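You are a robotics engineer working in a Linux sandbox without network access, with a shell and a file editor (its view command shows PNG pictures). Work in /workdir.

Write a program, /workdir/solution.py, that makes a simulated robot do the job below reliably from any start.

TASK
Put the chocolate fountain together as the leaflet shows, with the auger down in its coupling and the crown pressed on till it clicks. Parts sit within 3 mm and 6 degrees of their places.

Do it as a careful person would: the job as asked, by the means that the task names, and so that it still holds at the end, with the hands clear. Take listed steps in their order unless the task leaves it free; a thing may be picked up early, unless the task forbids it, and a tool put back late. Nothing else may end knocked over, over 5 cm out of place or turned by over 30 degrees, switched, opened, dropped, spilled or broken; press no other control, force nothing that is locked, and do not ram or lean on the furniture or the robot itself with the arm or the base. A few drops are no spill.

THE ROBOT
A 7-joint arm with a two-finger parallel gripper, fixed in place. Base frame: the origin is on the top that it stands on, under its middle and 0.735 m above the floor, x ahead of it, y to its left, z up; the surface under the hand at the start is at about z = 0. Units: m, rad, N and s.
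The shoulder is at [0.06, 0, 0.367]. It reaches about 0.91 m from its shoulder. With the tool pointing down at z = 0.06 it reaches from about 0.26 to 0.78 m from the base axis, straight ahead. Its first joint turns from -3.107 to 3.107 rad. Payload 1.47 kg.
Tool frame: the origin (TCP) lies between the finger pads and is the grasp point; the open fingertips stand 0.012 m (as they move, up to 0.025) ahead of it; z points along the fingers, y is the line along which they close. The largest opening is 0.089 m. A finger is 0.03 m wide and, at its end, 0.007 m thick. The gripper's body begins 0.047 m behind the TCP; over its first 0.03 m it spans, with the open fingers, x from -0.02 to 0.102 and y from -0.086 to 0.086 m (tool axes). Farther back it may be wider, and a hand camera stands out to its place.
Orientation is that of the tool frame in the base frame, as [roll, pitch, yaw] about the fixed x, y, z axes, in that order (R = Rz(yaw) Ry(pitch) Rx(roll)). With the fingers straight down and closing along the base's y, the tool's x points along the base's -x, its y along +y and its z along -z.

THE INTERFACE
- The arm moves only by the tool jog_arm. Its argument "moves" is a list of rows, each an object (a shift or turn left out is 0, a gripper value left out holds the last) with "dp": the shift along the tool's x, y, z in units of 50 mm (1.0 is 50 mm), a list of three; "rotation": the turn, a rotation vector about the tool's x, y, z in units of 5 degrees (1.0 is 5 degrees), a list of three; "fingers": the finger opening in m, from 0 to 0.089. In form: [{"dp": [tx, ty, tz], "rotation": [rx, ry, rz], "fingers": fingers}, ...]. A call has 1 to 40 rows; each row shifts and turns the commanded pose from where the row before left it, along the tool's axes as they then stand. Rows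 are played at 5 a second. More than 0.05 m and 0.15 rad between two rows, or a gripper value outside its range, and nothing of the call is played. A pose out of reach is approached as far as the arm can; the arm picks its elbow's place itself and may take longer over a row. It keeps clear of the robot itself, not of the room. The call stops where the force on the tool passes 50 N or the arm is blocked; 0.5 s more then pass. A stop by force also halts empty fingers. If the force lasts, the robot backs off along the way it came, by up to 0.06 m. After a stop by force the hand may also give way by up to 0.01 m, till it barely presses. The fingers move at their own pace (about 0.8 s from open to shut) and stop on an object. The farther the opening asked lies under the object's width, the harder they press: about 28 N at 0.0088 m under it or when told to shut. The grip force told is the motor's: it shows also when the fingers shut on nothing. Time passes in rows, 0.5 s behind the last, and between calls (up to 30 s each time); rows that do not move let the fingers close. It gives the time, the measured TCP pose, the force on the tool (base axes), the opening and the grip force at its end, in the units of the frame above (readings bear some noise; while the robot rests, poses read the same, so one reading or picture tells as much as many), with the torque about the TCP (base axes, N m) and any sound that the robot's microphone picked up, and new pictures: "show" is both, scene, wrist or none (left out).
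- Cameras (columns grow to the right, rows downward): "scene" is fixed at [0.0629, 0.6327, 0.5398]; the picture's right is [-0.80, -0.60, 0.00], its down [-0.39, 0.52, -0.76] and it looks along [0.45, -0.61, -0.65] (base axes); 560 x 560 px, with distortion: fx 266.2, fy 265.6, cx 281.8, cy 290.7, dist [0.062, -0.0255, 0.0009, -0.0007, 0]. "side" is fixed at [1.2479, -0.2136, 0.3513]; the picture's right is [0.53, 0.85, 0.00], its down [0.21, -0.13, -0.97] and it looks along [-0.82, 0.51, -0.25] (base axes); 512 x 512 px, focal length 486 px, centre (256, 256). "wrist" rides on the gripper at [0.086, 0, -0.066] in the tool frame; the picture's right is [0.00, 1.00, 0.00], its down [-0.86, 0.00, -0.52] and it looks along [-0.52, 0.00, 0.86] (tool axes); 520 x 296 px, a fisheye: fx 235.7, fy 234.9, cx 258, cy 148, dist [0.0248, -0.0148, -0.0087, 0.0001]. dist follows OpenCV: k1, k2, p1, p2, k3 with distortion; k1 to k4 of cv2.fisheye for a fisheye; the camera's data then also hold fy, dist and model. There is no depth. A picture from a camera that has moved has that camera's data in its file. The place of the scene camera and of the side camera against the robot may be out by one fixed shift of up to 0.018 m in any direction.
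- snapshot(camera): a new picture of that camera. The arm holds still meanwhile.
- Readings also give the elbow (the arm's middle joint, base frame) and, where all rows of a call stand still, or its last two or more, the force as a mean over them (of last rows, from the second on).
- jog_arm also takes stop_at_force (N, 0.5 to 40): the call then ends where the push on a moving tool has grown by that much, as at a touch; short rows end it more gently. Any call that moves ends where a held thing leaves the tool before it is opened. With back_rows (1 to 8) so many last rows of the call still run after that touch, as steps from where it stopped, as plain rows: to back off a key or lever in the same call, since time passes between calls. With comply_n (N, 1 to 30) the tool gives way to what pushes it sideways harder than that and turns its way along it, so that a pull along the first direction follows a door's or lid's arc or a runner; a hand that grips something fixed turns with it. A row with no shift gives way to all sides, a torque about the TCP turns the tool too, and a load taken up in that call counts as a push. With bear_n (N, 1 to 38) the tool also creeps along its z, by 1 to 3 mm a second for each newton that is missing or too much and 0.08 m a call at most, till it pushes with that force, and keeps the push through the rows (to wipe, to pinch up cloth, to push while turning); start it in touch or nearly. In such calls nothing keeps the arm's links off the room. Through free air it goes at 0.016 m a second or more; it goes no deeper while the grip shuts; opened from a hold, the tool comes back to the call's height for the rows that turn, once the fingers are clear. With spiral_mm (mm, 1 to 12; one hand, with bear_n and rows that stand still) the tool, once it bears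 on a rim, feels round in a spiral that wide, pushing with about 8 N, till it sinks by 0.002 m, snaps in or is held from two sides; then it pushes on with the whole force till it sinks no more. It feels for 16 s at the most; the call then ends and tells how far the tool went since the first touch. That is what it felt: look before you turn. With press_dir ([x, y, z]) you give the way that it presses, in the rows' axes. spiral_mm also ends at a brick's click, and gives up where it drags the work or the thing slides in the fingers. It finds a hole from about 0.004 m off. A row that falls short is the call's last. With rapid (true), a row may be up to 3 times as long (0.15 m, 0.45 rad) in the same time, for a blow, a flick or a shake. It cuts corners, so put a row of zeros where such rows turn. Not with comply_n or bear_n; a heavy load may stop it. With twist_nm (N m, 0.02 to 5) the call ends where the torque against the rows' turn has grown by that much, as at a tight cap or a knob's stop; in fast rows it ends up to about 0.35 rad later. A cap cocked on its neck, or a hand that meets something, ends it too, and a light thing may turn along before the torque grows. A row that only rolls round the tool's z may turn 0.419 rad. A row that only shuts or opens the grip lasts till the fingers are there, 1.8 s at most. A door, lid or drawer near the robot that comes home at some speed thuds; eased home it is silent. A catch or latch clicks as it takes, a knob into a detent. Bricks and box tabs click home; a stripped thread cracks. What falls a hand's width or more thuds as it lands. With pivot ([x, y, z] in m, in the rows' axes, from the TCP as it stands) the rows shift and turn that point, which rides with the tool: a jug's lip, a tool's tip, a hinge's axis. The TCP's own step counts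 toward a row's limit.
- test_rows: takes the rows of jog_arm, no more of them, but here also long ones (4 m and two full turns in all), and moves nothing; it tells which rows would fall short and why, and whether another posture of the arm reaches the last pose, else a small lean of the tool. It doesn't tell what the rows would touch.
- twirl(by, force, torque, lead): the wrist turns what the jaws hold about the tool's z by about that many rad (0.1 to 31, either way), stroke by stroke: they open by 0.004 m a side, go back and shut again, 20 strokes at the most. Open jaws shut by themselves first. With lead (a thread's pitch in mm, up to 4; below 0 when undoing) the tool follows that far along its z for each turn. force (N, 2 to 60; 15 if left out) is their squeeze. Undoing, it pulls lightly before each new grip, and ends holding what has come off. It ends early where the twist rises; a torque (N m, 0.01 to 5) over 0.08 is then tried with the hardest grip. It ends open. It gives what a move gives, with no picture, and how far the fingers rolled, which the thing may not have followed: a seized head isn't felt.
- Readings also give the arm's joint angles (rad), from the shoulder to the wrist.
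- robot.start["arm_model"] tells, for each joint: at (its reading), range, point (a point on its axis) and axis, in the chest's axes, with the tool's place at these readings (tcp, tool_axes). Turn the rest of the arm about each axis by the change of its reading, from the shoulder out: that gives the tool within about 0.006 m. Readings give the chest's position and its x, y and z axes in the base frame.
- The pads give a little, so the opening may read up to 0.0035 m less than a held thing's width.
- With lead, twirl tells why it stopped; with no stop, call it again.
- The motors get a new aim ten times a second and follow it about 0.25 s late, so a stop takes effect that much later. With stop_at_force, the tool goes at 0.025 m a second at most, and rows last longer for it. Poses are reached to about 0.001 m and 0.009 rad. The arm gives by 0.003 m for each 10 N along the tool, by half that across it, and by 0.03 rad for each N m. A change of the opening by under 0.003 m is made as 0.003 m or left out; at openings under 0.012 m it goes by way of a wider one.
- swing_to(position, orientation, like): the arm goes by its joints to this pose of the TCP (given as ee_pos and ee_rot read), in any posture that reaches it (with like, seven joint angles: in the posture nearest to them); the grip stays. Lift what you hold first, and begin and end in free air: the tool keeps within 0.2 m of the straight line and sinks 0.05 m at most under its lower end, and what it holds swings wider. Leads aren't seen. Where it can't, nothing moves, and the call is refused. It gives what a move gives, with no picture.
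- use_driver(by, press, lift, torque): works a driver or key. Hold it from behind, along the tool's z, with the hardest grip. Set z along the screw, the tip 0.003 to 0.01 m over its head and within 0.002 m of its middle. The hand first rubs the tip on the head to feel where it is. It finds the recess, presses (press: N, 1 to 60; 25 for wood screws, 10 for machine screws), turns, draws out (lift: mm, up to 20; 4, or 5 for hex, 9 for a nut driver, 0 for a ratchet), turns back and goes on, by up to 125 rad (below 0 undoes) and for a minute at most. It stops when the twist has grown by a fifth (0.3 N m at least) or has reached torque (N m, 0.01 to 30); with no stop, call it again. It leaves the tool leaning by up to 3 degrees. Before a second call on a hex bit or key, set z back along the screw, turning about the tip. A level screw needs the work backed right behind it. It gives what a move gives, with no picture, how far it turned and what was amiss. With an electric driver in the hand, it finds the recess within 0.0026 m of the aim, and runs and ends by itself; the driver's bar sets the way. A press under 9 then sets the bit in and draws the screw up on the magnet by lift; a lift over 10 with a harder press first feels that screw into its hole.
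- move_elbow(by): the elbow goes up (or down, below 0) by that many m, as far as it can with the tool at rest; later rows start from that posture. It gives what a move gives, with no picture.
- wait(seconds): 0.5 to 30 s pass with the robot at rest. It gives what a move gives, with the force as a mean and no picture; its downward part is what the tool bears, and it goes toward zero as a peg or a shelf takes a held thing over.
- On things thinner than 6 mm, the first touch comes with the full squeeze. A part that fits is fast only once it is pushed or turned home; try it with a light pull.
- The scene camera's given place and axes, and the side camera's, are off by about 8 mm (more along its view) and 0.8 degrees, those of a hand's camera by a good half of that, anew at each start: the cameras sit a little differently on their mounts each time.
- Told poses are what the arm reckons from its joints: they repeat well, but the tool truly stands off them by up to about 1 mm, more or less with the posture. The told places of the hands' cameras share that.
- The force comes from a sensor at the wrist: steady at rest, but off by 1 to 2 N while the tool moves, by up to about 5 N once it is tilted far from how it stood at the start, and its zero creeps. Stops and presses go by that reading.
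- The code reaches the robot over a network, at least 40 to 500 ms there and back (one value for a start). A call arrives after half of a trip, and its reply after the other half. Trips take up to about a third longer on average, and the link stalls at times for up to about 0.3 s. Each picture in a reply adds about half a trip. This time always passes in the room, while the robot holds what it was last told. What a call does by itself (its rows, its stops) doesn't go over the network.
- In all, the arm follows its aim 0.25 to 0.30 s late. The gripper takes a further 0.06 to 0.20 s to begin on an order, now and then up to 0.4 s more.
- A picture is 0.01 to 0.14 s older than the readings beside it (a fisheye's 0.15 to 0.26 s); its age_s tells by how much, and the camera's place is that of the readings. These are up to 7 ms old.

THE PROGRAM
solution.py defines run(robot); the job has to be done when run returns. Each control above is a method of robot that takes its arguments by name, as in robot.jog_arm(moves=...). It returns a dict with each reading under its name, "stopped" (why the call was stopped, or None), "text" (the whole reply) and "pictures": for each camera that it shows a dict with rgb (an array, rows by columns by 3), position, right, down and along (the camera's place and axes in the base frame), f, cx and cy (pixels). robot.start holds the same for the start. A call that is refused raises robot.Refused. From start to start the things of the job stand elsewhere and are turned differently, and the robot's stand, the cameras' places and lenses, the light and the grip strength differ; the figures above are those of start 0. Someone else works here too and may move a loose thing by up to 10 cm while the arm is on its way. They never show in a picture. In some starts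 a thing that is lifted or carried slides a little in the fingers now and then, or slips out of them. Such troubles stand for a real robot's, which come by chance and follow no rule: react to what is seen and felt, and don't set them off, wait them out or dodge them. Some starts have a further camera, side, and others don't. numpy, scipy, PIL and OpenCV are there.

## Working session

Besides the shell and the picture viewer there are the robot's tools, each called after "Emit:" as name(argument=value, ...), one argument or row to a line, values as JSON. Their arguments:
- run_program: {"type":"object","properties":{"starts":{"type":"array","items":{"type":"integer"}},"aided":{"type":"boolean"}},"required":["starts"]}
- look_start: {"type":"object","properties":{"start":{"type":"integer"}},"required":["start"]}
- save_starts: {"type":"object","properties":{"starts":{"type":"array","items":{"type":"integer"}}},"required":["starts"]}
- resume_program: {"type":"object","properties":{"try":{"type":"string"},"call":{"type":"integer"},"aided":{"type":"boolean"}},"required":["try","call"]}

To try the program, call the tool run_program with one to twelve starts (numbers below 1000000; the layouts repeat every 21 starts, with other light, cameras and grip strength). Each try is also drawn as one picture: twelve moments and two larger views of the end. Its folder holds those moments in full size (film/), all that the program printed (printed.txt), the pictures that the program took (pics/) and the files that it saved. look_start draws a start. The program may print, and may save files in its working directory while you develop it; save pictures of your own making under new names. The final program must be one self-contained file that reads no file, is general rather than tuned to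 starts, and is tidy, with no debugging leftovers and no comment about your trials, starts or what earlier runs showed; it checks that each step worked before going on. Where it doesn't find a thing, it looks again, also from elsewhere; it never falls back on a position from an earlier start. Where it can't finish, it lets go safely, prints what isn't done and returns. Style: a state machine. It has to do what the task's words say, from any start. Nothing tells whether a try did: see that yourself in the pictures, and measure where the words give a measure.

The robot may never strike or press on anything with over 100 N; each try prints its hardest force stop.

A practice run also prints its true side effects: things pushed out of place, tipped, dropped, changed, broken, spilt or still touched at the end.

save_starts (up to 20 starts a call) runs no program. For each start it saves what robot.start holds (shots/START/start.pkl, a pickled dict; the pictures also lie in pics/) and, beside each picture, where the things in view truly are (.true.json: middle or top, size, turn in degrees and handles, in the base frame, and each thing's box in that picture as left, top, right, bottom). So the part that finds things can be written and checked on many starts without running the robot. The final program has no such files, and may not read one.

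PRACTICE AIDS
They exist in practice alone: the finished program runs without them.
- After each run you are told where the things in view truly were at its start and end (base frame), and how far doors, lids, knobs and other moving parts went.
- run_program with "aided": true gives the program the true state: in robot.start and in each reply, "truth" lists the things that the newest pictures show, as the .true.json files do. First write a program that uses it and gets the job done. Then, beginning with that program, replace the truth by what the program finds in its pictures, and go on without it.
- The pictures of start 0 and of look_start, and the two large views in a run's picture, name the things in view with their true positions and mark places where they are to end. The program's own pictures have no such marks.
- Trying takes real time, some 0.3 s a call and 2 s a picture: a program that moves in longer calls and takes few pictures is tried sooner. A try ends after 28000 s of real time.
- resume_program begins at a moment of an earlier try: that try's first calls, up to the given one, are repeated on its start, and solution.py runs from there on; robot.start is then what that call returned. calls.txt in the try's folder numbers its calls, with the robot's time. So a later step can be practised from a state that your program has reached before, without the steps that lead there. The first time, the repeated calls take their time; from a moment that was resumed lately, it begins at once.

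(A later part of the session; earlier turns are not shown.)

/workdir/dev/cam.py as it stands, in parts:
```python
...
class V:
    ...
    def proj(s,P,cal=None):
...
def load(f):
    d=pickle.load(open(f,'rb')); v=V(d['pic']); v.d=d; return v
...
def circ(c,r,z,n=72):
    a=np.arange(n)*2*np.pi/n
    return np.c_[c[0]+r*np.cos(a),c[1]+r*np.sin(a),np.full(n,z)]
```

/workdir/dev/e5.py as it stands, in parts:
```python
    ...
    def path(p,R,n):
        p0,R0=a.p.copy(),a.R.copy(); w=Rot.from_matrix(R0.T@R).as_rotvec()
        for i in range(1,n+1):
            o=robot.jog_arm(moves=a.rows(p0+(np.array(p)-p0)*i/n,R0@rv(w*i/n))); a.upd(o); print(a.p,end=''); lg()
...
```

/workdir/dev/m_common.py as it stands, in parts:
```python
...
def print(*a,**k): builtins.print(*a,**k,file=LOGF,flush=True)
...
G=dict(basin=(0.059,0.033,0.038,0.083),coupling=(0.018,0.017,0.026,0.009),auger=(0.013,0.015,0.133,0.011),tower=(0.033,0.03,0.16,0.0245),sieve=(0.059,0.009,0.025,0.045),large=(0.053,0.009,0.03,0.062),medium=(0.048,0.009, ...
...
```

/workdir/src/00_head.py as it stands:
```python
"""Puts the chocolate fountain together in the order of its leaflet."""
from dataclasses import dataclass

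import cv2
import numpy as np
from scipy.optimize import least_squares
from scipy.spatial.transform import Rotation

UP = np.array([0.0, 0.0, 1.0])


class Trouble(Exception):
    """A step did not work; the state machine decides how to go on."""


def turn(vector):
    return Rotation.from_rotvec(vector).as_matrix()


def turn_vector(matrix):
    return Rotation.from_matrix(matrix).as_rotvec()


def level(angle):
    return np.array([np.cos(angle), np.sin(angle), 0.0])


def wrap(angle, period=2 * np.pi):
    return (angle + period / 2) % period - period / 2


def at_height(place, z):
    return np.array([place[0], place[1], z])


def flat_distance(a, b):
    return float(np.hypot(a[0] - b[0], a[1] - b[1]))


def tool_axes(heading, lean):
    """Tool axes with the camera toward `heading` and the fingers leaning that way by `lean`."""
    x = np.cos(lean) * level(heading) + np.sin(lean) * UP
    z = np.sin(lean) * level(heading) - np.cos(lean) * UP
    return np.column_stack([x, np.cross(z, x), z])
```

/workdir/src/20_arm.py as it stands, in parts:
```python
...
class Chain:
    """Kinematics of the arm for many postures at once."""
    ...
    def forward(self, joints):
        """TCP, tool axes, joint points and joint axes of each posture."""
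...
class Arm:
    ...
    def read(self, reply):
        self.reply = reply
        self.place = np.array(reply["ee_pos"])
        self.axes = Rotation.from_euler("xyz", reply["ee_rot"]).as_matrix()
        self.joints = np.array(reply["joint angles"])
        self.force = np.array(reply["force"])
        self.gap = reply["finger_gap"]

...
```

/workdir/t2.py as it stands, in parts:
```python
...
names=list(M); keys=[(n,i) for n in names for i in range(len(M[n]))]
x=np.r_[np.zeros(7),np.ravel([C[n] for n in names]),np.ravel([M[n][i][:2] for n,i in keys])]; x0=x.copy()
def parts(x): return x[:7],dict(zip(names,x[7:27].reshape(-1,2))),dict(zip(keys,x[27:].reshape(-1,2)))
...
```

View /workdir/m2.png

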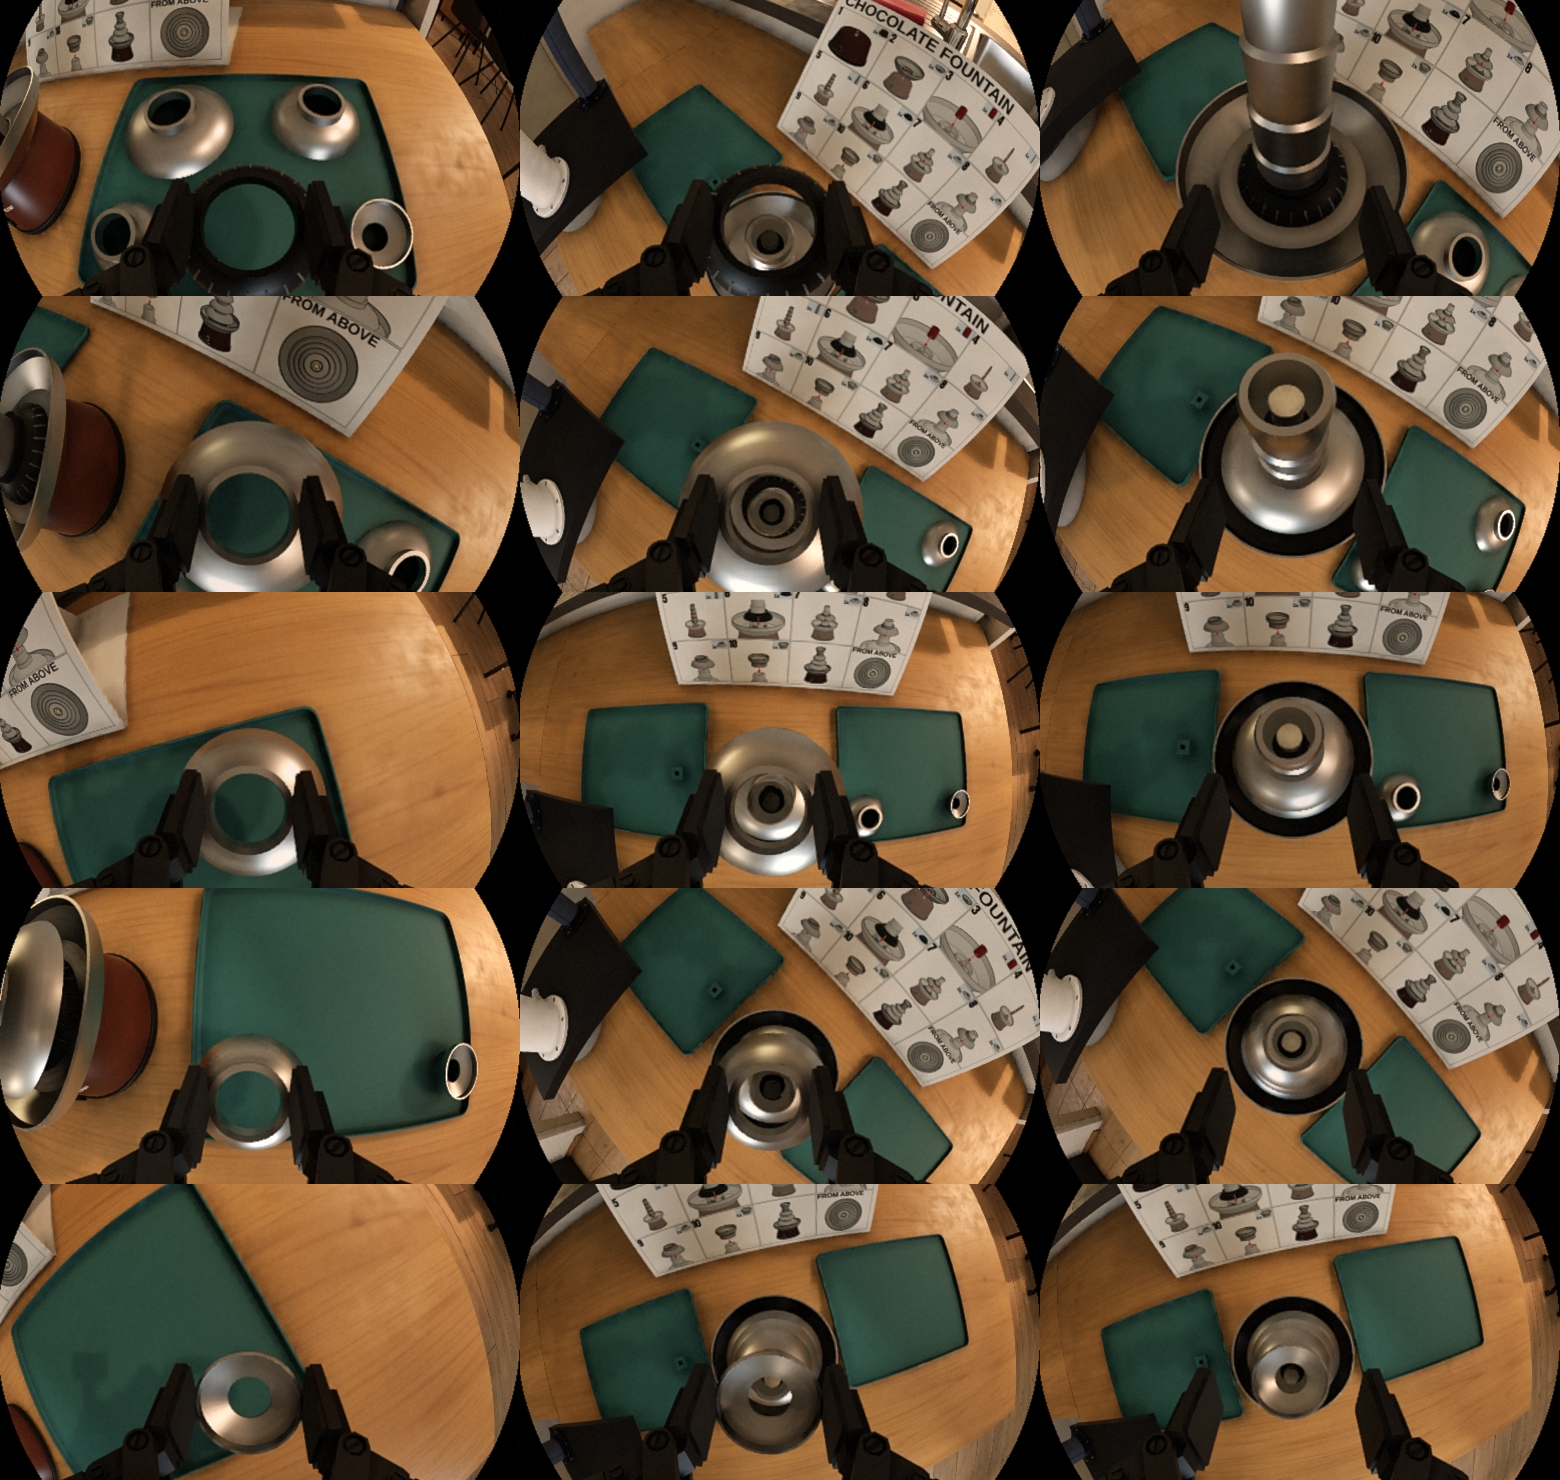

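```bash
cd /workdir; grep -h REFUSED runs/011_start*/log.txt | cut -c1-330 | head -5; cat > a1.py <<'E'
import re,pickle,glob,numpy as np
exec(open('src/00_head.py').read()); exec(open('src/20_arm.py').read())
np.set_printoptions(precision=2,suppress=True,linewidth=200)
st=pickle.load(open('shots/0/start.pkl','rb')); ch=Chain(st); print(ch.low,ch.high)
seen=set()
for f in sorted(glob.glob('runs/011_start*/log.txt')):
    for l in open(f):
        if 'REFUSED' in l:
            v=re.findall(r'\[([^\]]*)\]',l); a=np.array([float(x) for x in v[0].replace(',',' ').split()]); b=np.array([float(x) for x in v[1].split()])
            key=tuple(np.round(np.r_[a,b],0))
            if key in seen: continue
            seen.add(key)
            p,R,_,_=ch.forward(np.linspace(a,b,21))
            w=turn_vector(R[0].T@R[-1]); dev=max(np.linalg.norm(turn_vector((R[0]@turn(w*s)).T@R[i])) for i,s in enumerate(np.linspace(0,1,21)))
            up=R[0].T@UP; tilt=np.degrees(np.arccos(np.clip((R@up)[:,2],-1,1)))
            print(f[11:16],a,b,'dev %.0f tiltmax %.0f tiltend %.0f bow %.3f sag %.3f'%(np.degrees(dev),tilt.max(),tilt[-1],np.linalg.norm(p-np.linspace(p[0],p[-1],21),axis=1).max(),min(p[0,2],p[-1,2])-p[:,2].min()))
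E
python3 a1.py | head -40
```

```text
  REFUSED swing_to [-0.086, 0.005, -0.36, 2.489, 1.754, -0.201, -1.297] -> [-1.2226  0.0286  0.      2.4654  0.9483  0.5287 -1.7692] [ 0.2597 -0.4099  0.2108] it found no way there; nothing moved
  REFUSED swing_to [-0.086, 0.005, -0.36, 2.489, 1.754, -0.201, -1.297] -> [-1.2648  0.2129  0.      2.3693  0.9624  0.6199 -2.0841] [ 0.2597 -0.41    0.1608] it found no way there; nothing moved
  REFUSED swing_to [-0.086, 0.005, -0.36, 2.489, 1.754, -0.201, -1.297] -> [-1.3038  0.2699  0.      2.2706  0.7978  0.7732 -2.1978] [ 0.2597 -0.4101  0.1608] it found no way there; nothing moved
  REFUSED swing_to [-0.086, 0.005, -0.36, 2.489, 1.754, -0.201, -1.297] -> [-1.3178  0.3348  0.      2.1586  0.6532  0.9152 -2.3174] [ 0.2597 -0.4101  0.1608] it found no way there; nothing moved
  REFUSED swing_to [-0.876, 0.349, 0.122, 2.091, 2.864, -0.916, -0.567] -> [-1.0282  0.2592  0.061   2.2265  1.6663 -0.1788 -1.0703] [ 0.2629 -0.5     0.2224] it found no way there; nothing moved
[-3.05 -2.02 -3.05 -0.05 -3.05 -1.66 -3.05] [3.05 2.06 3.05 3.16 3.05 3.11 3.05]
art1/ [-0.09  0.01 -0.36  2.49  1.75 -0.2  -1.3 ] [-1.22  0.03  0.    2.47  0.95  0.53 -1.77] dev 3 tiltmax 9 tiltend 9 bow 0.041 sag 0.000
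art1/ [-0.88  0.35  0.12  2.09  2.86 -0.92 -0.57] [-1.03  0.26  0.06  2.23  1.67 -0.18 -1.07] dev 6 tiltmax 24 tiltend 24 bow 0.048 sag 0.004
art1/ [-0.88  0.35  0.12  2.09  2.86 -0.92 -0.57] [-0.95  0.27  0.06  2.1   1.3   0.04  0.86] dev 19 tiltmax 54 tiltend 54 bow 0.084 sag 0.002
art1/ [-0.88  0.35  0.12  2.09  2.86 -0.92 -0.57] [-0.99  0.24  0.06  2.29  1.25 -0.3   0.11] dev 11 tiltmax 38 tiltend 38 bow 0.069 sag 0.000
art1/ [-0.88  0.35  0.12  2.09  2.86 -0.92 -0.57] [-1.02  0.3   0.06  2.05  1.49  0.11 -1.68] dev 10 tiltmax 30 tiltend 30 bow 0.074 sag 0.004
art2/ [ 0.16  0.06 -0.03  2.66 -2.3  -0.72  0.66] [ 0.69 -0.1   0.    2.6  -0.98  0.39  1.56] dev 8 tiltmax 8 tiltend 0 bow 0.068 sag 0.004
art2/ [ 0.16  0.06 -0.03  2.66 -2.3  -0.72  0.66] [ 0.33  0.   -0.01  2.58 -0.71 -0.06 -0.57] dev 13 tiltmax 36 tiltend 36 bow 0.062 sag 0.000
art2/ [ 0.16  0.06 -0.03  2.66 -2.3  -0.72  0.66] [ 0.49  0.19 -0.01  2.31 -1.33  0.28  1.61] dev 6 tiltmax 9 tiltend 7 bow 0.047 sag 0.010
art2/ [ 0.16  0.06 -0.03  2.66 -2.3  -0.72  0.66] [ 0.34  0.22 -0.01  2.26 -1.02  0.33 -1.04] dev 20 tiltmax 59 tiltend 59 bow 0.071 sag 0.006
art3/ [ 0.55 -0.05 -0.02  2.55  1.81 -0.3  -1.18] [-0.26 -0.22  0.    2.74  1.03  0.42 -1.7 ] dev 2 tiltmax 9 tiltend 9 bow 0.038 sag 0.000
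art3/ [ 0.55 -0.05 -0.02  2.55  1.81 -0.3  -1.18] [-0.32  0.    0.    2.65  1.13  0.52 -2.12] dev 4 tiltmax 10 tiltend 9 bow 0.039 sag 0.000
art3/ [ 0.55 -0.05 -0.02  2.55  1.81 -0.3  -1.18] [-0.41  0.12  0.    2.47  0.76  0.8  -2.33] dev 6 tiltmax 12 tiltend 9 bow 0.069 sag 0.000
art5/ [ 0.68  0.3   0.08  2.17  1.3  -0.33  0.41] [0.67 0.17 0.02 1.89 0.08 0.66 1.07] dev 14 tiltmax 22 tiltend 22 bow 0.073 sag 0.000
art6/ [ 0.03  0.25 -0.04  2.4   2.24 -1.37 -0.44] [-0.44  0.26 -0.02  2.16  1.6   0.11 -1.36] dev 11 tiltmax 28 tiltend 26 bow 0.058 sag 0.012
art6/ [-0.02  0.19  0.01  2.14  1.19 -0.4   0.36] [ 0.01  0.25 -0.02  1.93  0.14  0.69  1.29] dev 15 tiltmax 43 tiltend 43 bow 0.074 sag 0.000
art6/ [-0.02  0.19  0.01  2.14  1.19 -0.4   0.36] [-0.03  0.29  0.    1.91  0.53  0.39  1.  ] dev 7 tiltmax 30 tiltend 30 bow 0.036 sag 0.000
art6/ [-0.02  0.19  0.01  2.14  1.19 -0.4   0.36] [-0.47  0.14  0.    2.15  1.16  0.49 -0.94] dev 7 tiltmax 29 tiltend 29 bow 0.020 sag 0.000
```

```bash
cd /workdir; sed -n '/PICK sieve/,/CARRY sieve/p' runs/011_start1/log.txt | cut -c1-150 | grep -v trouble | tail -22; grep -c . runs/011_start1/calls.txt; sed -n 146,153p runs/011_start1/calls.txt | cut -c1-300; grep -h '^q ' runs/011_start[123]/log.txt | awk '$0 ~ /./' | python3 -c "
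import sys
for l in sys.stdin:
    v=[float(x) for x in l[2:].strip().strip('[]').split()]
    if v[5]<0.1: print(v)"
```

```text
PICK sieve [315.  63.]
  #140 wait {'seconds': 0.5} t182.2 p[0.2106, -0.6799, 0.0918] F[-0.3, 0.0, 0.0] g0.0793  
  #142 jog_a  t183.3 p[0.2114, -0.6802, 0.0553] F[0.2, 0.2, 0.5] g0.0793  
  #143 jog_a  t184.4 p[0.2108, -0.6795, 0.0435] F[0.1, -0.2, -0.1] g0.0793  
  #144 jog_a  t186.0 p[0.2103, -0.6792, 0.0434] F[-0.8, -0.2, 1.4] g0.0565  
  #145 wait {'seconds': 0.5} t187.1 p[0.2103, -0.6791, 0.0434] F[-0.9, -0.4, 1.7] g0.0565  
  #146 jog_a  t188.9 p[0.211, -0.6806, 0.0936] F[-0.3, -0.3, -0.1] g0.0565  
  #147 wait {'seconds': 0.5} t190.0 p[0.211, -0.6804, 0.0934] F[-0.2, -0.2, -0.1] g0.0565  
TRUTH sieve [0.218, -0.687, 0.067] yaw -90.0 tilt 0 [0.054, 0.079]
expect [ 0.2177 -0.6873  0.0665]
  #149 swing  t192.6 p[0.3135, -0.5954, 0.2631] F[-0.2, 0.0, -0.1] g0.0565  
  #150 swing  t194.2 p[0.2529, -0.4163, 0.3446] F[-0.2, 0.1, -0.2] g0.0565  
  #151 swing  t195.1 p[0.2534, -0.4168, 0.2944] F[-0.5, 0.1, -0.2] g0.0565  
q [-1.526   0.5374  0.      1.6427  0.7427  1.8062 -2.4698]
CARRY sieve 45.0
276
146 188.9 s jog_arm
147 190.0 s wait
148 190.0 s snapshot
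149 192.6 s swing_to
150 194.2 s swing_to
151 195.1 s swing_to
152 195.2 s test_rows
153 196.3 s wait
[0.434, 0.408, 0.0, 2.6153, 2.172, -0.5826, -0.1963]
[-0.6436, 0.3259, 0.0, 2.5491, 2.8122, -0.5008, -0.3359]
[-1.2918, 0.564, 0.0, 1.7526, -2.7816, -0.7846, 1.5986]
[0.0421, 0.3939, 0.0, 2.7492, -1.8402, -0.5233, -0.0029]
[0.241, 0.4432, 0.0, 2.1049, -2.2416, -0.6687, 1.0676]
[1.3666, 0.5021, 0.0, 2.3926, 2.423, -0.6876, -0.3276]
[-0.6132, 0.4602, 0.0, 2.5641, -2.5402, -0.6165, 0.1327]
```

```bash
cd /workdir; cat > a1.py <<'E'
import sys,glob,json; sys.path.insert(0,'dev')
from cam import *
for s in (1,2,3,5):
  for f in sorted(glob.glob(f'runs/011_start{s}/*.pkl'))[4:6]:
    v=load(f); d=v.d; print(d['R'].T@(v.p0-d['p']), (d['R'].T@v.R0).ravel(), v.f, v.c)
print({k:x for k,x in v.pic.items() if k!='rgb'}); print(d['truth']['base'],d['truth']['auger'])
for s in range(21):
    T={}
    for f in glob.glob(f'shots/{s}/pics/*.true.json')+glob.glob(f'shots/{s}/*.true.json'):
        j=json.load(open(f)); j=j if isinstance(j,list) else j.get('things',j)
        for t in j: T[t['name']]=t
    if s==0: print(list(T))
    st=pickle.load(open(f'shots/{s}/start.pkl','rb'))
    print(s,st['ee_pos'],st['ee_rot'],[ (T[n]['foot_top_z'],T[n]['yaw']) for n in ('chocolate fountain base','auger','drive coupling') if n in T])
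E
python3 a1.py
```

```text
[ 0.087  -0.0004 -0.0668] [-0.0014 -0.8554 -0.5179  1.     -0.0004 -0.0019  0.0014 -0.5179  0.8554] [235.7 234.9] [258. 148.]
[ 0.0871 -0.0005 -0.0668] [-0.0003 -0.8564 -0.5164  1.     -0.0012  0.0014 -0.0018 -0.5164  0.8564] [235.7 234.9] [258. 148.]
[ 0.087  -0.0003 -0.0669] [ 0.001  -0.8564 -0.5164  1.      0.0007  0.0009 -0.0004 -0.5164  0.8564] [235.7 234.9] [258. 148.]
[ 0.0871 -0.0006 -0.0665] [-0.0012 -0.857  -0.5153  1.     -0.0006 -0.0014  0.0009 -0.5153  0.857 ] [235.7 234.9] [258. 148.]
[ 0.087  -0.0003 -0.0667] [ 0.0011 -0.8551 -0.5184  1.     -0.0004  0.0027 -0.0025 -0.5184  0.8551] [235.7 234.9] [258. 148.]
[ 0.0872 -0.0003 -0.0667] [-0.0001 -0.8577 -0.5141  1.     -0.0001 -0.     -0.     -0.5141  0.8577] [235.7 234.9] [258. 148.]
[ 0.0872 -0.0008 -0.067 ] [-0.0004 -0.8556 -0.5177  1.      0.0005 -0.0016  0.0016 -0.5177  0.8556] [235.7 234.9] [258. 148.]
[ 0.0871 -0.0005 -0.0666] [-0.0006 -0.8558 -0.5172  1.     -0.0006 -0.0003 -0.     -0.5172  0.8558] [235.7 234.9] [258. 148.]
{'position': array([0.7994, 0.3433, 0.2103]), 'right': array([ 0.0016, -1.    ,  0.0028]), 'down': array([-0.9998, -0.0016,  0.0196]), 'along': array([-0.0196, -0.0029, -0.9998]), 'f': 235.7, 'cx': 258.0, 'cy': 148.0, 'fy': 234.9, 'dist': array([ 0.0248, -0.0148, -0.0087,  0.0001]), 'model': 'fisheye', 'age_s': 0.21}
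{'name': 'chocolate fountain base', 'centre': [0.571, 0.083, 0.05], 'size': [0.15, 0.15, 0.099], 'yaw': -130.0, 'tilt': 0, 'foot_top_z': [0.0, 0.099]} {'name': 'auger', 'centre': [0.638, 0.244, 0.071], 'size': [0.022, 0.022, 0.133], 'yaw': -131.0, 'tilt': 0, 'foot_top_z': [0.005, 0.138]}
['chocolate fountain base', 'fountain basin', 'drive coupling', 'auger', 'fountain tower', 'lump sieve', 'large tier', 'medium tier', 'small tier', 'fountain crown', 'basin tray', 'chocolate fountain leaflet']
0 [0.414, 0.1558, 0.304] [-3.14, 0.0, -3.14] [([0.0, 0.099], 0.0), ([0.005, 0.138], 0.0), ([0.004, 0.03], -6.0)]
1 [0.2946, -0.2145, 0.2859] [-3.142, 0.0, -3.14] [([0.0, 0.099], -90.0), ([0.005, 0.138], -90.0), ([0.004, 0.03], -90.0)]
2 [0.445, 0.1285, 0.3325] [-3.14, 0.002, 3.142] [([0.0, 0.099], 0.0), ([0.005, 0.138], 0.0), ([0.004, 0.03], -72.0)]
3 [0.3427, 0.1433, 0.3354] [-3.142, -0.002, 3.141] [([0.0, 0.099], -45.0), ([0.005, 0.138], -45.0), ([0.004, 0.03], 14.0)]
4 [0.4455, 0.0599, 0.3229] [3.141, 0.002, 3.138] [([0.0, 0.099], 0.0), ([0.005, 0.138], 0.0), ([0.004, 0.03], -95.0)]
5 [0.4537, 0.1667, 0.3526] [-3.141, -0.002, 3.14] [([0.0, 0.099], -135.0), ([0.005, 0.138], -131.0), ([0.004, 0.03], 117.0)]
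6 [0.4594, -0.0592, 0.285] [3.141, 0.0, -3.141] [([0.0, 0.099], -180.0), ([0.005, 0.138], 180.0), ([0.004, 0.03], 8.0)]
7 [0.4298, 0.3169, 0.3039] [3.141, 0.0, 3.14] [([0.0, 0.099], 0.0), ([0.005, 0.138], 0.0), ([0.004, 0.03], 142.0)]
8 [0.3698, 0.1278, 0.2834] [-3.14, 0.0, -3.141] [([0.0, 0.099], 0.0), ([0.005, 0.138], 2.0), ([0.004, 0.03], -137.0)]
9 [0.3441, 0.1396, 0.376] [3.141, 0.0, 3.142] [([0.0, 0.099], -135.0), ([0.005, 0.138], -135.0), ([0.004, 0.03], -79.0)]
10 [0.4192, 0.1959, 0.3504] [3.142, 0.0, 3.14] [([0.0, 0.099], 0.0), ([0.005, 0.138], 0.0), ([0.004, 0.03], 100.0)]
11 [0.5111, -0.1554, 0.2747] [3.141, 0.002, -3.141] [([0.0, 0.099], -45.0), ([0.005, 0.138], -45.0), ([0.004, 0.03], 16.0)]
12 [0.2957, -0.277, 0.3074] [3.141, 0.0, -3.14] [([0.0, 0.099], -180.0), ([0.005, 0.138], 180.0), ([0.004, 0.03], -138.0)]
13 [0.2018, -0.3173, 0.3424] [-3.141, 0.0, 3.142] [([0.0, 0.099], -180.0), ([0.005, 0.138], 180.0), ([0.004, 0.03], 66.0)]
14 [0.3847, 0.0195, 0.3769] [-3.141, 0.0, 3.141] [([0.0, 0.099], -135.0), ([0.005, 0.138], -135.0), ([0.004, 0.03], -28.0)]
15 [0.3137, -0.2935, 0.2852] [-3.142, 0.002, -3.142] [([0.0, 0.099], -180.0), ([0.005, 0.138], 180.0), ([0.004, 0.03], -158.0)]
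16 [0.4297, -0.1722, 0.3182] [-3.14, 0.002, -3.14] [([0.0, 0.099], -45.0), ([0.005, 0.138], -44.0), ([0.004, 0.03], 136.0)]
17 [0.4196, 0.33, 0.3289] [3.142, 0.0, -3.141] [([0.0, 0.099], 0.0), ([0.005, 0.138], -1.0), ([0.004, 0.03], 106.0)]
18 [0.345, -0.1873, 0.3116] [-3.141, 0.0, 3.142] [([0.0, 0.099], -180.0), ([0.005, 0.138], -177.0), ([0.004, 0.03], -82.0)]
19 [0.3779, -0.0561, 0.3664] [-3.142, 0.0, -3.141] [([0.0, 0.099], -45.0), ([0.005, 0.138], -45.0), ([0.004, 0.03], 171.0)]
20 [0.2561, 0.275, 0.2758] [-3.142, 0.0, 3.14] [([0.0, 0.099], 0.0), ([0.005, 0.138], 0.0), ([0.004, 0.03], 117.0)]
```

```bash
cd /workdir; cat > dev/geo1.py <<'E'
import sys; sys.path.insert(0,'dev')
from cam import *
import glob
M={'base':[(0.0575,0.075,0),(0.007,0.086,0)],
'basin':[(0.082,0.038,2),(0.0275,0.0135,2),(0.0075,0.010,1)],
'coupling':[(0.009,0.026,0)],'tower':[(0.01225,0.16,1)],
'sieve':[(0.045,0.0,0)],'large':[(0.022,0.03,1),(0.062,0.0,0)],
'medium':[(0.0195,0.03,1),(0.05,0.0,0)],'small':[(0.0167,0.03,1),(0.039,0.0,0)],'crown':[(0.027,0.029,2)]}
def meas(v,c,r,z,kind,cal,w):
    uv=v.proj(circ(c,r,z),cal); t=np.roll(uv,-1,0)-np.roll(uv,1,0); n=np.c_[t[:,1],-t[:,0]]; n/=np.linalg.norm(n,axis=1)[:,None]
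    n*=np.sign(((uv-uv.mean(0))*n).sum()); s=np.arange(-w-1,w+1.01,.25); S=uv[:,None]+s[None,:,None]*n[:,None]
    I=cv2.remap(v.g,S[...,0].astype(np.float32),S[...,1].astype(np.float32),cv2.INTER_CUBIC)
    if kind==2: L=I.mean(2); G=2*L[:,4:-4]-L[:,8:]-L[:,:-8]
    else:
        D=I[:,6:-2]-I[:,2:-6]; G=D.mean(2) if kind==1 else np.linalg.norm(D,axis=2)/1.7
    k=G.argmax(1); ok=(k>0)&(k<G.shape[1]-1)&(G.max(1)>0.015)&(uv[:,0]>30)&(uv[:,0]<490)&(uv[:,1]>5)&((uv[:,1]<180)|(abs(uv[:,0]-250)<v.d['gap']*900))
    return uv+s[4:-4][k][:,None]*n,n,ok
out={}
for s in (1,2,3,5,6,7):
    fs=[f for f in sorted(glob.glob(f'runs/011_start{s}/*.pkl')) if any(k in f for k in('survey1','survey2','_base','_pre'))]
    views=[load(f) for f in fs]
    for v in views: v.g=cv2.GaussianBlur(np.sqrt(v.rgb.astype(np.float32)/255),(0,0),0.7)
    T=views[0].d['truth']; names=list(M); C={n:np.array(T[n]['centre'][:2]) for n in names}; Z={n:T[n]['foot_top_z'][0] for n in names}
    x=np.r_[np.zeros(6),np.ravel([C[n] for n in names])]; x0=x.copy()
    parts=lambda x:(np.r_[x[:6],0],dict(zip(names,x[6:].reshape(-1,2))))
    for it,w in enumerate([8,6,5,4,3,3,2,2,1.5,1.5]):
        cal,Cc=parts(x); obs=[]
        for v in views:
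            for n in names:
                if np.linalg.norm(np.array(v.d['truth'][n]['centre'])-T[n]['centre'])>0.0015: continue
                if n=='base' and v.d['truth']['basin']['centre'][2]>0.05: continue
                for i,(r,z,kind) in enumerate(M[n]):
                    z=z+Z[n]; c=Cc[n]; d=np.r_[c,z]-v.p0
                    if np.linalg.norm(d)>0.5 or -d[2]/np.linalg.norm(d)<0.6 or (it<4 and i>0): continue
                    uv,nn,ok=meas(v,c,r,z,kind,cal,w)
                    if ok.sum()>20: obs.append((v,n,r,z,uv[ok],nn[ok],ok))
        def res(x):
            cal,Cc=parts(x)
            pr=(x-x0)/np.r_[[.005]*3,[.01]*3,[.0003]*(len(x)-6)]
            return np.concatenate([((v.proj(circ(Cc[n],r,z)[ok],cal)-uv)*nn).sum(1) for v,n,r,z,uv,nn,ok in obs]+[pr*0.3])
        x=least_squares(res,x,loss='cauchy',f_scale=w/4,x_scale=1e-3,max_nfev=6).x
    print(s,x[:3]*1000,np.degrees(x[3:6]),np.median(np.abs(res(x))),np.round((x-x0)[6:]*1000,1))
    cal,Cc=parts(x); out[s]=(cal,Cc)
pickle.dump(out,open('dev/cal011.pkl','wb'))
E
time python3 dev/geo1.py
```

```text
1 [ 2.9907  1.4493 -4.1367] [ 0.2534  0.5706 -0.0707] 0.44302732175814985 [-0.3 -0.  -0.1  0.2  0.2  0.6  0.   0.3 -1.2  0.  -0.1 -0.1 -0.3  0.2 -0.5  0.3 -1.   0.2]
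2 [5.5728 1.7244 2.783 ] [ 0.0506  0.1575 -0.2172] 0.27515737930905754 [ 0.6  0.8 -0.  -0.2  0.4  0.9 -0.1  0.3 -0.2  0.9 -0.8  1.1 -0.8  0.8 -0.6  1.4 -0.5  1.4]
3 [ 4.4399  2.2321 -3.889 ] [ 0.0424 -0.287   0.2112] 0.5049858995675245 [ 0.8 -0.  -0.5 -1.   1.  -1.6 -0.9 -0.4 -0.9 -2.1 -0.4 -1.5 -0.1 -2.  -0.9 -0.9 -0.2 -1.9]
5 [-4.5386 -1.2573  1.5725] [0.3409 0.0452 0.2626] 0.25221251462908184 [ 0.7 -0.2  0.2 -0.6  0.3 -0.3 -0.1 -1.1  0.4  0.1  0.5 -0.5  0.2  0.6  0.1 -0.4  0.5 -0.3]
6 [-3.4243 -0.791  -3.842 ] [ 0.2017  0.5471 -0.0789] 0.47194860370692676 [ 0.3 -1.1  0.  -0.5  0.7  0.7  0.5 -0.2 -0.9  0.2 -0.  -0.4 -0.8  0.2 -0.8  0.6 -0.3 -0.4]
7 [ 5.3125 -0.313  -4.0192] [-0.1927 -0.4974  0.3484] 0.4689997698123169 [ 0.9  0.5 -0.9  1.  -0.7  1.4  1.5  1.4  1.8  0.1  1.4  0.4  1.9  0.   0.7 -0.9  0.3  0.1]
real	0m14.817s
user	0m28.910s
sys	0m0.116s
```

```bash
cd /workdir; cat > dev/geo2.py <<'E'
src=open('dev/geo1.py').read()
src=src.replace("x=np.r_[np.zeros(6),","x=np.r_[np.zeros(7),").replace("(np.r_[x[:6],0],dict(zip(names,x[6:].reshape(-1,2))))","(x[:7],dict(zip(names,x[7:].reshape(-1,2))))").replace("[.01]*3,[.0003]*(len(x)-6)","[.01]*4,[.0003]*(len(x)-7)").replace("np.round((x-x0)[6:]*1000,1))","x[6],np.round((x-x0)[7:]*1000,1))").replace('max_nfev=6','max_nfev=25')
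src=src.replace("    cal,Cc=parts(x); out[s]","""    cal,Cc=parts(x)
    if s in (3,):
      for v,n,r,z,uv,nn,ok in obs:
        e=((v.proj(circ(Cc[n],r,z)[ok],cal)-uv)*nn).sum(1); a=np.linalg.lstsq(np.c_[nn,np.ones(len(e))],e,rcond=None)[0]; print(views.index(v),n,r,len(e),np.round(uv.mean(0)),np.round(a,1))
    out[s]""")
exec(src)
E
time python3 dev/geo2.py
```

```text
1 [ 2.6143  1.0587 -2.506 ] [ 0.1671  0.6591 -0.0899] 0.4506461252463843 -0.0062620052763841545 [-0.3 -0.2 -0.   0.2 -5.4  0.2 -0.2  0.2 -1.1 -0.2  0.  -0.1 -0.2  0.1 -0.3  0.3 -0.9  0.1]
2 [5.5692 1.6728 3.8535] [ 0.0325  0.1561 -0.2198] 0.282652667733719 -0.0040223144315942195 [ 0.4  0.8 -0.  -0.2  0.3  0.9 -0.1  0.2 -0.1  1.  -0.8  1.1 -0.8  0.8 -0.6  1.4 -0.4  1.5]
3 [ 3.6269  1.9756 -2.6413] [-0.0216 -0.1102  0.221 ] 0.5044987682090866 -0.004397185590715482 [ 0.8 -0.3 -0.3 -0.9  1.  -1.2 -0.7 -0.5 -1.1 -1.9 -0.5 -1.3 -0.  -1.9 -0.9 -0.6 -0.3 -1.4]
0 base 0.0575 47 [256. 149.] [-0.3  0.1 -0.1]
0 base 0.007 63 [256. 145.] [ 0.2 -0.  -0.3]
0 tower 0.01225 50 [145.  79.] [-0.4  0.2  1.1]
0 large 0.022 42 [351. 105.] [-0.1  0.1  1.1]
0 small 0.0167 48 [344. 171.] [-0.3 -0.   1.1]
1 basin 0.082 72 [273.  80.] [-0.2  0.  -0.2]
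1 basin 0.0275 72 [273.  83.] [-0.1  0.1 -0.1]
1 basin 0.0075 52 [274.  83.] [-0.1  0.1  1.1]
1 coupling 0.009 67 [211. 193.] [ 0.3  0.2 -0.8]
2 base 0.0575 51 [ 86. 104.] [ 0.3 -0.2  0.4]
2 base 0.007 60 [ 87. 100.] [-0.4 -0.4 -0.6]
2 sieve 0.045 58 [271. 174.] [0.1 0.2 0.2]
2 large 0.022 59 [237.  82.] [0.2 0.2 0.9]
2 large 0.062 69 [241.  90.] [ 0.2  0.  -0. ]
2 medium 0.0195 60 [345. 104.] [0.1 0.3 0.8]
2 medium 0.05 33 [341. 103.] [-0.3  0.4  0.4]
2 small 0.0167 72 [197. 167.] [-0.1  0.   0.7]
2 small 0.039 49 [198. 170.] [ 0.2 -0.3  0.1]
3 base 0.0575 61 [263. 102.] [ 0.2 -0.9 -0.1]
3 base 0.007 49 [257.  97.] [ 0.1 -0.  -0.3]
3 sieve 0.045 48 [463. 141.] [-0.7  0.3  0.4]
3 large 0.022 48 [447.  38.] [-0.4  0.4  0.7]
3 large 0.062 47 [421.  60.] [-0.1  0.5 -0. ]
3 small 0.0167 46 [429. 158.] [-0.8 -0.3  0.7]
3 small 0.039 30 [409. 137.] [-0.2  0.5  0.6]
4 basin 0.082 52 [253. 180.] [-0.1 -0.1 -0.2]
4 basin 0.0275 71 [256. 191.] [-0.1  0.1 -0.1]
4 basin 0.0075 71 [256. 190.] [0.  0.2 0.6]
4 coupling 0.009 58 [389.  49.] [-0.3  0.4 -0.4]
5 coupling 0.009 44 [258. 200.] [ 0.7  1.1 -0.9]
6 tower 0.01225 42 [252. 282.] [ 1.  -1.1  1.1]
6 small 0.0167 48 [40. 99.] [ 0.1 -0.7 -0.3]
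6 small 0.039 23 [47. 88.] [-0.1 -0.2 -0.3]
7 tower 0.01225 69 [255. 195.] [0.5 0.1 0.6]
7 large 0.062 34 [112.  32.] [0.1 0.3 0. ]
8 sieve 0.045 54 [257. 238.] [ 0.  -0.1  0.3]
8 large 0.022 72 [207.  96.] [0.  0.1 0.6]
8 large 0.062 57 [217. 121.] [-0.1 -0.  -0.2]
8 medium 0.0195 67 [357. 119.] [0.4 0.6 0.6]
8 medium 0.05 48 [347. 142.] [-0.2  0.1  0.1]
9 large 0.022 67 [254. 213.] [0.2 0.2 0.6]
9 large 0.062 52 [246. 213.] [0.2 0.1 0.4]
10 medium 0.0195 62 [255. 208.] [ 0.6 -0.   0.6]
10 medium 0.05 30 [240. 198.] [0.4 0.  0.5]
12 small 0.0167 72 [253. 202.] [-0.   0.2  0.1]
12 small 0.039 45 [248. 210.] [-0.2 -0.1 -0.1]
13 crown 0.027 69 [255. 200.] [-0.1 -0.  -0.2]
5 [-4.6429 -1.4772  2.0307] [0.3023 0.0426 0.2443] 0.2535666929745536 -0.0018538059977274465 [ 0.7 -0.1  0.3 -0.5  0.4 -0.3  0.1 -1.   0.5 -0.   0.6 -0.5  0.3  0.5  0.2 -0.4  0.6 -0.4]
6 [-3.063  -1.8738 -2.6567] [ 0.0578  0.4159 -0.1207] 0.46440648373140425 -0.005027732470550567 [ 0.6 -1.7  0.5 -0.8 -0.8 -1.6  0.5 -0.8 -1.  -0.3  0.1 -1.  -0.8 -0.5 -0.6  0.1 -0.6 -1. ]
7 [ 5.1237 -0.3856 -3.2042] [-0.2356 -0.4871  0.3089] 0.4557259963173625 -0.0030194349161983066 [ 0.8  0.5 -0.8  0.9 -1.3  0.9  1.2  1.1  1.9  0.2  1.1  0.4  1.5  0.2  0.5 -1.   0.3  0. ]
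real	0m26.418s
user	0m51.963s
sys	0m0.099s
```

```bash
cd /workdir; cat > dev/geo2.py <<'E'
import sys
src=open('dev/geo1.py').read()
src=src.replace("np.sqrt(v.rgb.astype(np.float32)/255)","(v.rgb.astype(np.float32)/255)**%s"%sys.argv[1]).replace('max_nfev=6','max_nfev=15').replace('>0.015','>%s'%sys.argv[2]).replace('(1,2,3,5,6,7)','(1,2,3,7)')
src=src.replace("    cal,Cc=parts(x); out[s]","""    cal,Cc=parts(x); B={}
    for v,n,r,z,uv,nn,ok in obs:
        e=((v.proj(circ(Cc[n],r,z)[ok],cal)-uv)*nn).sum(1); a=np.linalg.lstsq(np.c_[nn,np.ones(len(e))],e,rcond=None)[0]; B.setdefault((n[:3],r),[]).append(a[2])
    print('   ',' '.join(f'{k[0]}{np.median(b):+.1f}' for k,b in sorted(B.items())))
    out[s]""").replace(",np.round((x-x0)[6:]*1000,1))",")")
exec(src)
E
python3 dev/geo2.py 1 0.012 & python3 dev/geo2.py 2.2 0.003 > /tmp/o2; wait; echo; cat /tmp/o2
```

```text
1 [ 2.1783  1.6425 -3.7459] [ 0.3047  0.75   -0.123 ] 0.25406383752049405
    bas-0.5 bas+0.1 bas-0.1 bas+0.1 bas+0.1 cou-0.5 cro-0.2 lar+0.2 lar+0.4 med+0.0 med+0.6 sie+0.3 sma-0.1 sma+0.1 tow+0.2
2 [5.4086 1.8387 2.8471] [ 0.0797  0.1768 -0.2236] 0.2567095035461987
    bas-0.4 bas-0.1 bas-0.1 bas-0.2 bas+0.2 cou-0.5 cro-0.2 lar-0.1 lar+0.4 med-0.2 med+0.5 sie+0.2 sma-0.3 sma+0.1 tow+0.0
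3 [ 3.7897  2.4552 -3.1802] [ 0.0778 -0.18    0.204 ] 0.28700838083934804
    bas-0.3 bas+0.2 bas-0.1 bas+0.0 bas+0.0 cou-0.4 cro-0.2 lar+0.4 lar+0.2 med+0.2 med+0.4 sie+0.1 sma-0.0 sma+0.3 tow+0.3
7 [ 4.2234 -0.9102 -3.7944] [-0.3884 -0.4167  0.4327] 0.25318325828051463
    bas+0.1 bas+0.2 bas-0.1 bas-0.1 bas-0.0 cou-0.2 cro-0.0 lar+0.3 lar+0.1 med+0.2 med+0.4 sie-0.0 sma+0.1 sma+0.4 tow+0.2

1 [ 2.6796  1.8186 -3.6352] [ 0.3225  0.6508 -0.0958] 0.26749312379595236
    bas-0.3 bas-0.4 bas-0.2 bas+0.2 bas+0.1 cou-0.0 cro-0.2 lar-0.4 lar+0.6 med-0.5 med+0.6 sie-0.0 sma-0.6 sma-0.1 tow-0.4
2 [5.7414 2.1864 2.888 ] [ 0.1347  0.1204 -0.2199] 0.31912262088696286
    bas-0.2 bas-0.5 bas-0.1 bas-0.1 bas+0.2 cou-0.1 cro-0.1 lar-0.5 lar+0.6 med-0.6 med+0.6 sie+0.0 sma-0.6 sma+0.2 tow-0.4
3 [ 4.2119  2.295  -2.7709] [ 0.0289 -0.2737  0.2793] 0.29220386769727447
    bas-0.1 bas-0.4 bas-0.2 bas+0.3 bas+0.2 cou+0.0 cro-0.1 lar-0.3 lar+0.4 med-0.5 med+0.0 sie+0.0 sma-0.5 sma-0.0 tow-0.3
7 [ 4.7103 -0.5223 -3.6841] [-0.4135 -0.446   0.4263] 0.2697321629325392
    bas+0.2 bas-0.4 bas-0.1 bas-0.2 bas+0.1 cou+0.1 cro+0.2 lar-0.4 lar+0.5 med-0.5 med+0.7 sie-0.2 sma-0.3 sma+0.7 tow-0.4
```

```bash
cd /workdir; sed -i 's/np.sqrt(v.rgb.astype(np.float32)\/255)/(v.rgb.astype(np.float32)\/255)/; s/max_nfev=6/max_nfev=15/; s/>0.015/>0.012/' dev/geo1.py; python3 dev/geo1.py | cut -c1-80; cat > dev/geo3.py <<'E'
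import sys; sys.path.insert(0,'dev')
from cam import *; from mont import mont
import glob
cal=pickle.load(open('dev/cal011.pkl','rb'))
D={'base':(0.08,0.1),'basin':(0.088,0.042),'coupling':(0.014,0.03),'tower':(0.03,0.165),'sieve':(0.05,0.03),'large':(0.066,0.034),'medium':(0.054,0.034),'small':(0.044,0.034),'crown':(0.032,0.034)}
acc={}
for s in (1,2,3,5,7):
    fs=[f for f in sorted(glob.glob(f'runs/011_start{s}/*.pkl')) if 'survey0' not in f and 'trouble' not in f]
    views=[load(f) for f in fs]; T=views[0].d['truth']
    for v in views:
        v.cal=cal[s][0]; g=v.rgb.astype(np.float32)/255
        for n,(R,H) in D.items():
            if np.linalg.norm(np.array(v.d['truth'][n]['centre'])-T[n]['centre'])>0.0015: continue
            if n=='base' and v.d['truth']['basin']['centre'][2]>0.05: continue
            c=cal[s][1][n]; z0=T[n]['foot_top_z'][0]; d=np.r_[c,z0+H/2]-v.p0
            if np.linalg.norm(d)>0.33 or -d[2]/np.linalg.norm(d)<0.35 or v.p0[2]<z0+H+0.02: continue
            r=np.arange(0,R,0.00025); z=np.arange(-0.003,H,0.0005); a=np.arange(48)*np.pi/24
            P=np.stack(np.broadcast_arrays(c[0]+r[None,:,None]*np.cos(a),c[1]+r[None,:,None]*np.sin(a),z0+z[:,None,None]),-1)
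            uv=v.proj(P).astype(np.float32); ok=(uv[...,0]>30)&(uv[...,0]<490)&(uv[...,1]>5)&(uv[...,1]<290)&((uv[...,1]<175)|(abs(uv[...,0]-250)<v.d['gap']*900))
            I=cv2.remap(g,uv[...,0].reshape(len(z),-1),uv[...,1].reshape(len(z),-1),cv2.INTER_CUBIC).reshape(*ok.shape,3)
            px=np.linalg.norm(np.gradient(uv,axis=1),axis=-1)+1e-6
            G=np.gradient(I,axis=1)/px[...,None]/(I.mean(-1,keepdims=True)+0.1)
            A=acc.setdefault(n,[0,0,0]); A[0]+=(G.mean(-1)*ok).sum(2); A[1]+=(np.linalg.norm(G,axis=-1)*ok).sum(2); A[2]+=ok.sum(2)
ims=[]
for n,(a,b,c) in acc.items():
    a=a/(c+20); b=b/(c+20)
    im=np.stack([np.clip(-a/0.15,0,1),np.clip(b/0.6,0,1)**1.5,np.clip(a/0.15,0,1)],-1)[::-1]*255
    im=cv2.resize(im.astype(np.uint8),None,fx=2,fy=4,interpolation=cv2.INTER_NEAREST); H=im.shape[0]
    for k in range(0,200,5):
        cv2.line(im,(k*8,H-1),(k*8,H-6),(255,255,255)); cv2.line(im,(0,H-(k+3)*8),(5,H-(k+3)*8),(255,255,255))
        if k%10==0: cv2.putText(im,str(k),(k*8,H-8),0,.35,(255,255,255)); cv2.putText(im,str(k),(6,H-(k+3)*8),0,.35,(255,255,255))
    cv2.putText(im,n,(30,14),0,.5,(0,255,255)); ims.append(im)
    from scipy.ndimage import maximum_filter
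    pk=np.argwhere((maximum_filter(b,(9,7))==b)&(b>0.1)); print(n,[(round(j*0.25,1),i*0.5-3,round(b[i,j],2),round(a[i,j],2)) for i,j in sorted(pk.tolist(),key=lambda p:-b[p[0],p[1]])[:9]].__repr__().replace('np.float64','').replace('np.float32',''))
cv=np.zeros((1350,1560,3),np.uint8); pos={'tower':(0,0),'base':(250,0),'basin':(250,830),'coupling':(900,0),'crown':(1020,0),'sieve':(900,300),'large':(970,570),'medium':(970,870),'small':(1200,300)}
pos['small']=(250,1050+0); pos['basin']=(900,0); pos['basin']=(250,680); pos['small']=(300,1050)
for n,im in zip(acc,ims):
    if n=='base': im=im[:650]
    x,y=pos[n]; h,w=min(im.shape[0],1350-y),min(im.shape[1],1560-x); cv[y:y+h,x:x+w]=im[:h,:w]
cv2.imwrite('m1.png',cv)
E
python3 dev/geo3.py
```

```text
1 [ 2.1783  1.6425 -3.7459] [ 0.3047  0.75   -0.123 ] 0.25406383752049405 [-0.5 
2 [5.4086 1.8387 2.8471] [ 0.0797  0.1768 -0.2236] 0.2567095035461987 [ 0.7  0.7
3 [ 3.7897  2.4552 -3.1802] [ 0.0778 -0.18    0.204 ] 0.28700838083934804 [ 0.6 
5 [-4.6391 -1.3125  1.6614] [0.2849 0.0692 0.2795] 0.24958712999964572 [ 0.  -0.
6 [-3.2087 -1.1779 -3.7831] [ 0.0831  0.4456 -0.0636] 0.2749001400996818 [ 0.7 -
7 [ 4.2234 -0.9102 -3.7944] [-0.3884 -0.4167  0.4327] 0.25318325828051463 [ 0.1 
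tower [(11.8, 160.5, (1.01), (0.58)), (25.2, 50.0, (0.41), (-0.21)), (22.2, 85.5, (0.33), (-0.14)), (15.8, 160.5, (0.32), (-0.06)), (15.5, 163.5, (0.32), (0.0)), (19.8, 121.5, (0.3), (-0.12)), (21.8, 52.5, (0.29), (0.12)), (0.0, 26.0, (0.29), (0.01)), (24.8, 57.5, (0.28), (-0.01))]
sieve [(44.2, 1.0, (0.34), (0.15)), (24.8, 25.0, (0.33), (0.17)), (29.5, 0.5, (0.23), (0.04)), (29.2, 23.5, (0.22), (-0.02)), (29.5, 8.5, (0.22), (0.03)), (37.0, 13.5, (0.19), (0.04)), (37.0, 21.5, (0.17), (0.02)), (33.2, 29.5, (0.15), (0.01)), (34.8, 27.5, (0.15), (0.01))]
base [(7.8, 86.5, (0.44), (-0.25)), (7.0, 94.0, (0.41), (-0.17)), (59.2, 70.5, (0.32), (0.17)), (56.8, 77.0, (0.31), (0.15)), (4.0, 66.5, (0.31), (-0.08)), (8.8, 61.0, (0.3), (-0.13)), (66.8, 51.5, (0.3), (0.11)), (69.5, 44.0, (0.29), (0.15)), (10.0, 43.0, (0.29), (-0.09))]
large [(21.2, 30.0, (1.3), (0.74)), (24.0, 25.5, (0.63), (0.15)), (17.2, 24.0, (0.54), (0.27)), (27.2, 29.5, (0.5), (-0.27)), (0.0, 0.0, (0.47), (0.02)), (20.8, 19.5, (0.47), (0.09)), (23.5, 16.0, (0.47), (0.21)), (27.5, 22.0, (0.46), (0.22)), (3.2, 5.0, (0.4), (0.03))]
small [(16.2, 30.5, (1.26), (0.7)), (22.5, 30.0, (0.68), (-0.37)), (19.2, 25.5, (0.62), (0.09)), (0.0, 12.0, (0.54), (0.04)), (4.2, 7.0, (0.46), (-0.12)), (0.5, 1.5, (0.46), (0.02)), (22.5, 22.0, (0.45), (0.2)), (18.8, 16.0, (0.42), (0.17)), (7.5, 19.0, (0.33), (0.1))]
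basin [(7.0, 11.0, (0.92), (0.53)), (83.5, 38.0, (0.68), (-0.38)), (80.2, 38.0, (0.59), (0.33)), (82.0, 23.5, (0.55), (-0.27)), (84.5, 20.0, (0.5), (-0.11)), (0.0, 39.0, (0.45), (0.02)), (26.0, 14.0, (0.44), (0.25)), (1.5, 33.5, (0.39), (0.08)), (77.5, 42.0, (0.39), (0.06))]
coupling [(3.5, 26.5, (0.71), (0.34)), (9.8, 26.0, (0.41), (-0.15)), (0.0, 22.0, (0.34), (0.0)), (0.0, 29.5, (0.33), (0.03)), (3.8, 19.0, (0.33), (0.0)), (10.8, 18.0, (0.3), (-0.04)), (0.0, 14.0, (0.28), (0.02)), (9.8, 2.5, (0.26), (0.03)), (10.8, 11.5, (0.24), (-0.05))]
medium [(19.0, 30.0, (1.05), (0.6)), (0.2, 9.5, (0.6), (-0.01)), (24.2, 30.0, (0.43), (-0.17)), (21.0, 16.0, (0.4), (0.2)), (14.0, 24.0, (0.4), (0.19)), (19.8, 18.0, (0.4), (0.17)), (3.5, 6.0, (0.37), (-0.2)), (24.2, 24.5, (0.34), (0.16)), (25.2, 23.0, (0.34), (0.17))]
crown [(11.5, 13.5, (1.15), (0.66)), (28.8, 28.5, (0.76), (-0.43)), (27.5, 26.0, (0.71), (0.06)), (25.8, 28.5, (0.7), (0.38)), (26.0, 22.5, (0.48), (-0.19)), (0.0, 29.0, (0.43), (0.0)), (30.2, 17.0, (0.32), (-0.05)), (6.2, 21.5, (0.26), (0.11)), (3.8, 25.0, (0.26), (0.1))]
```

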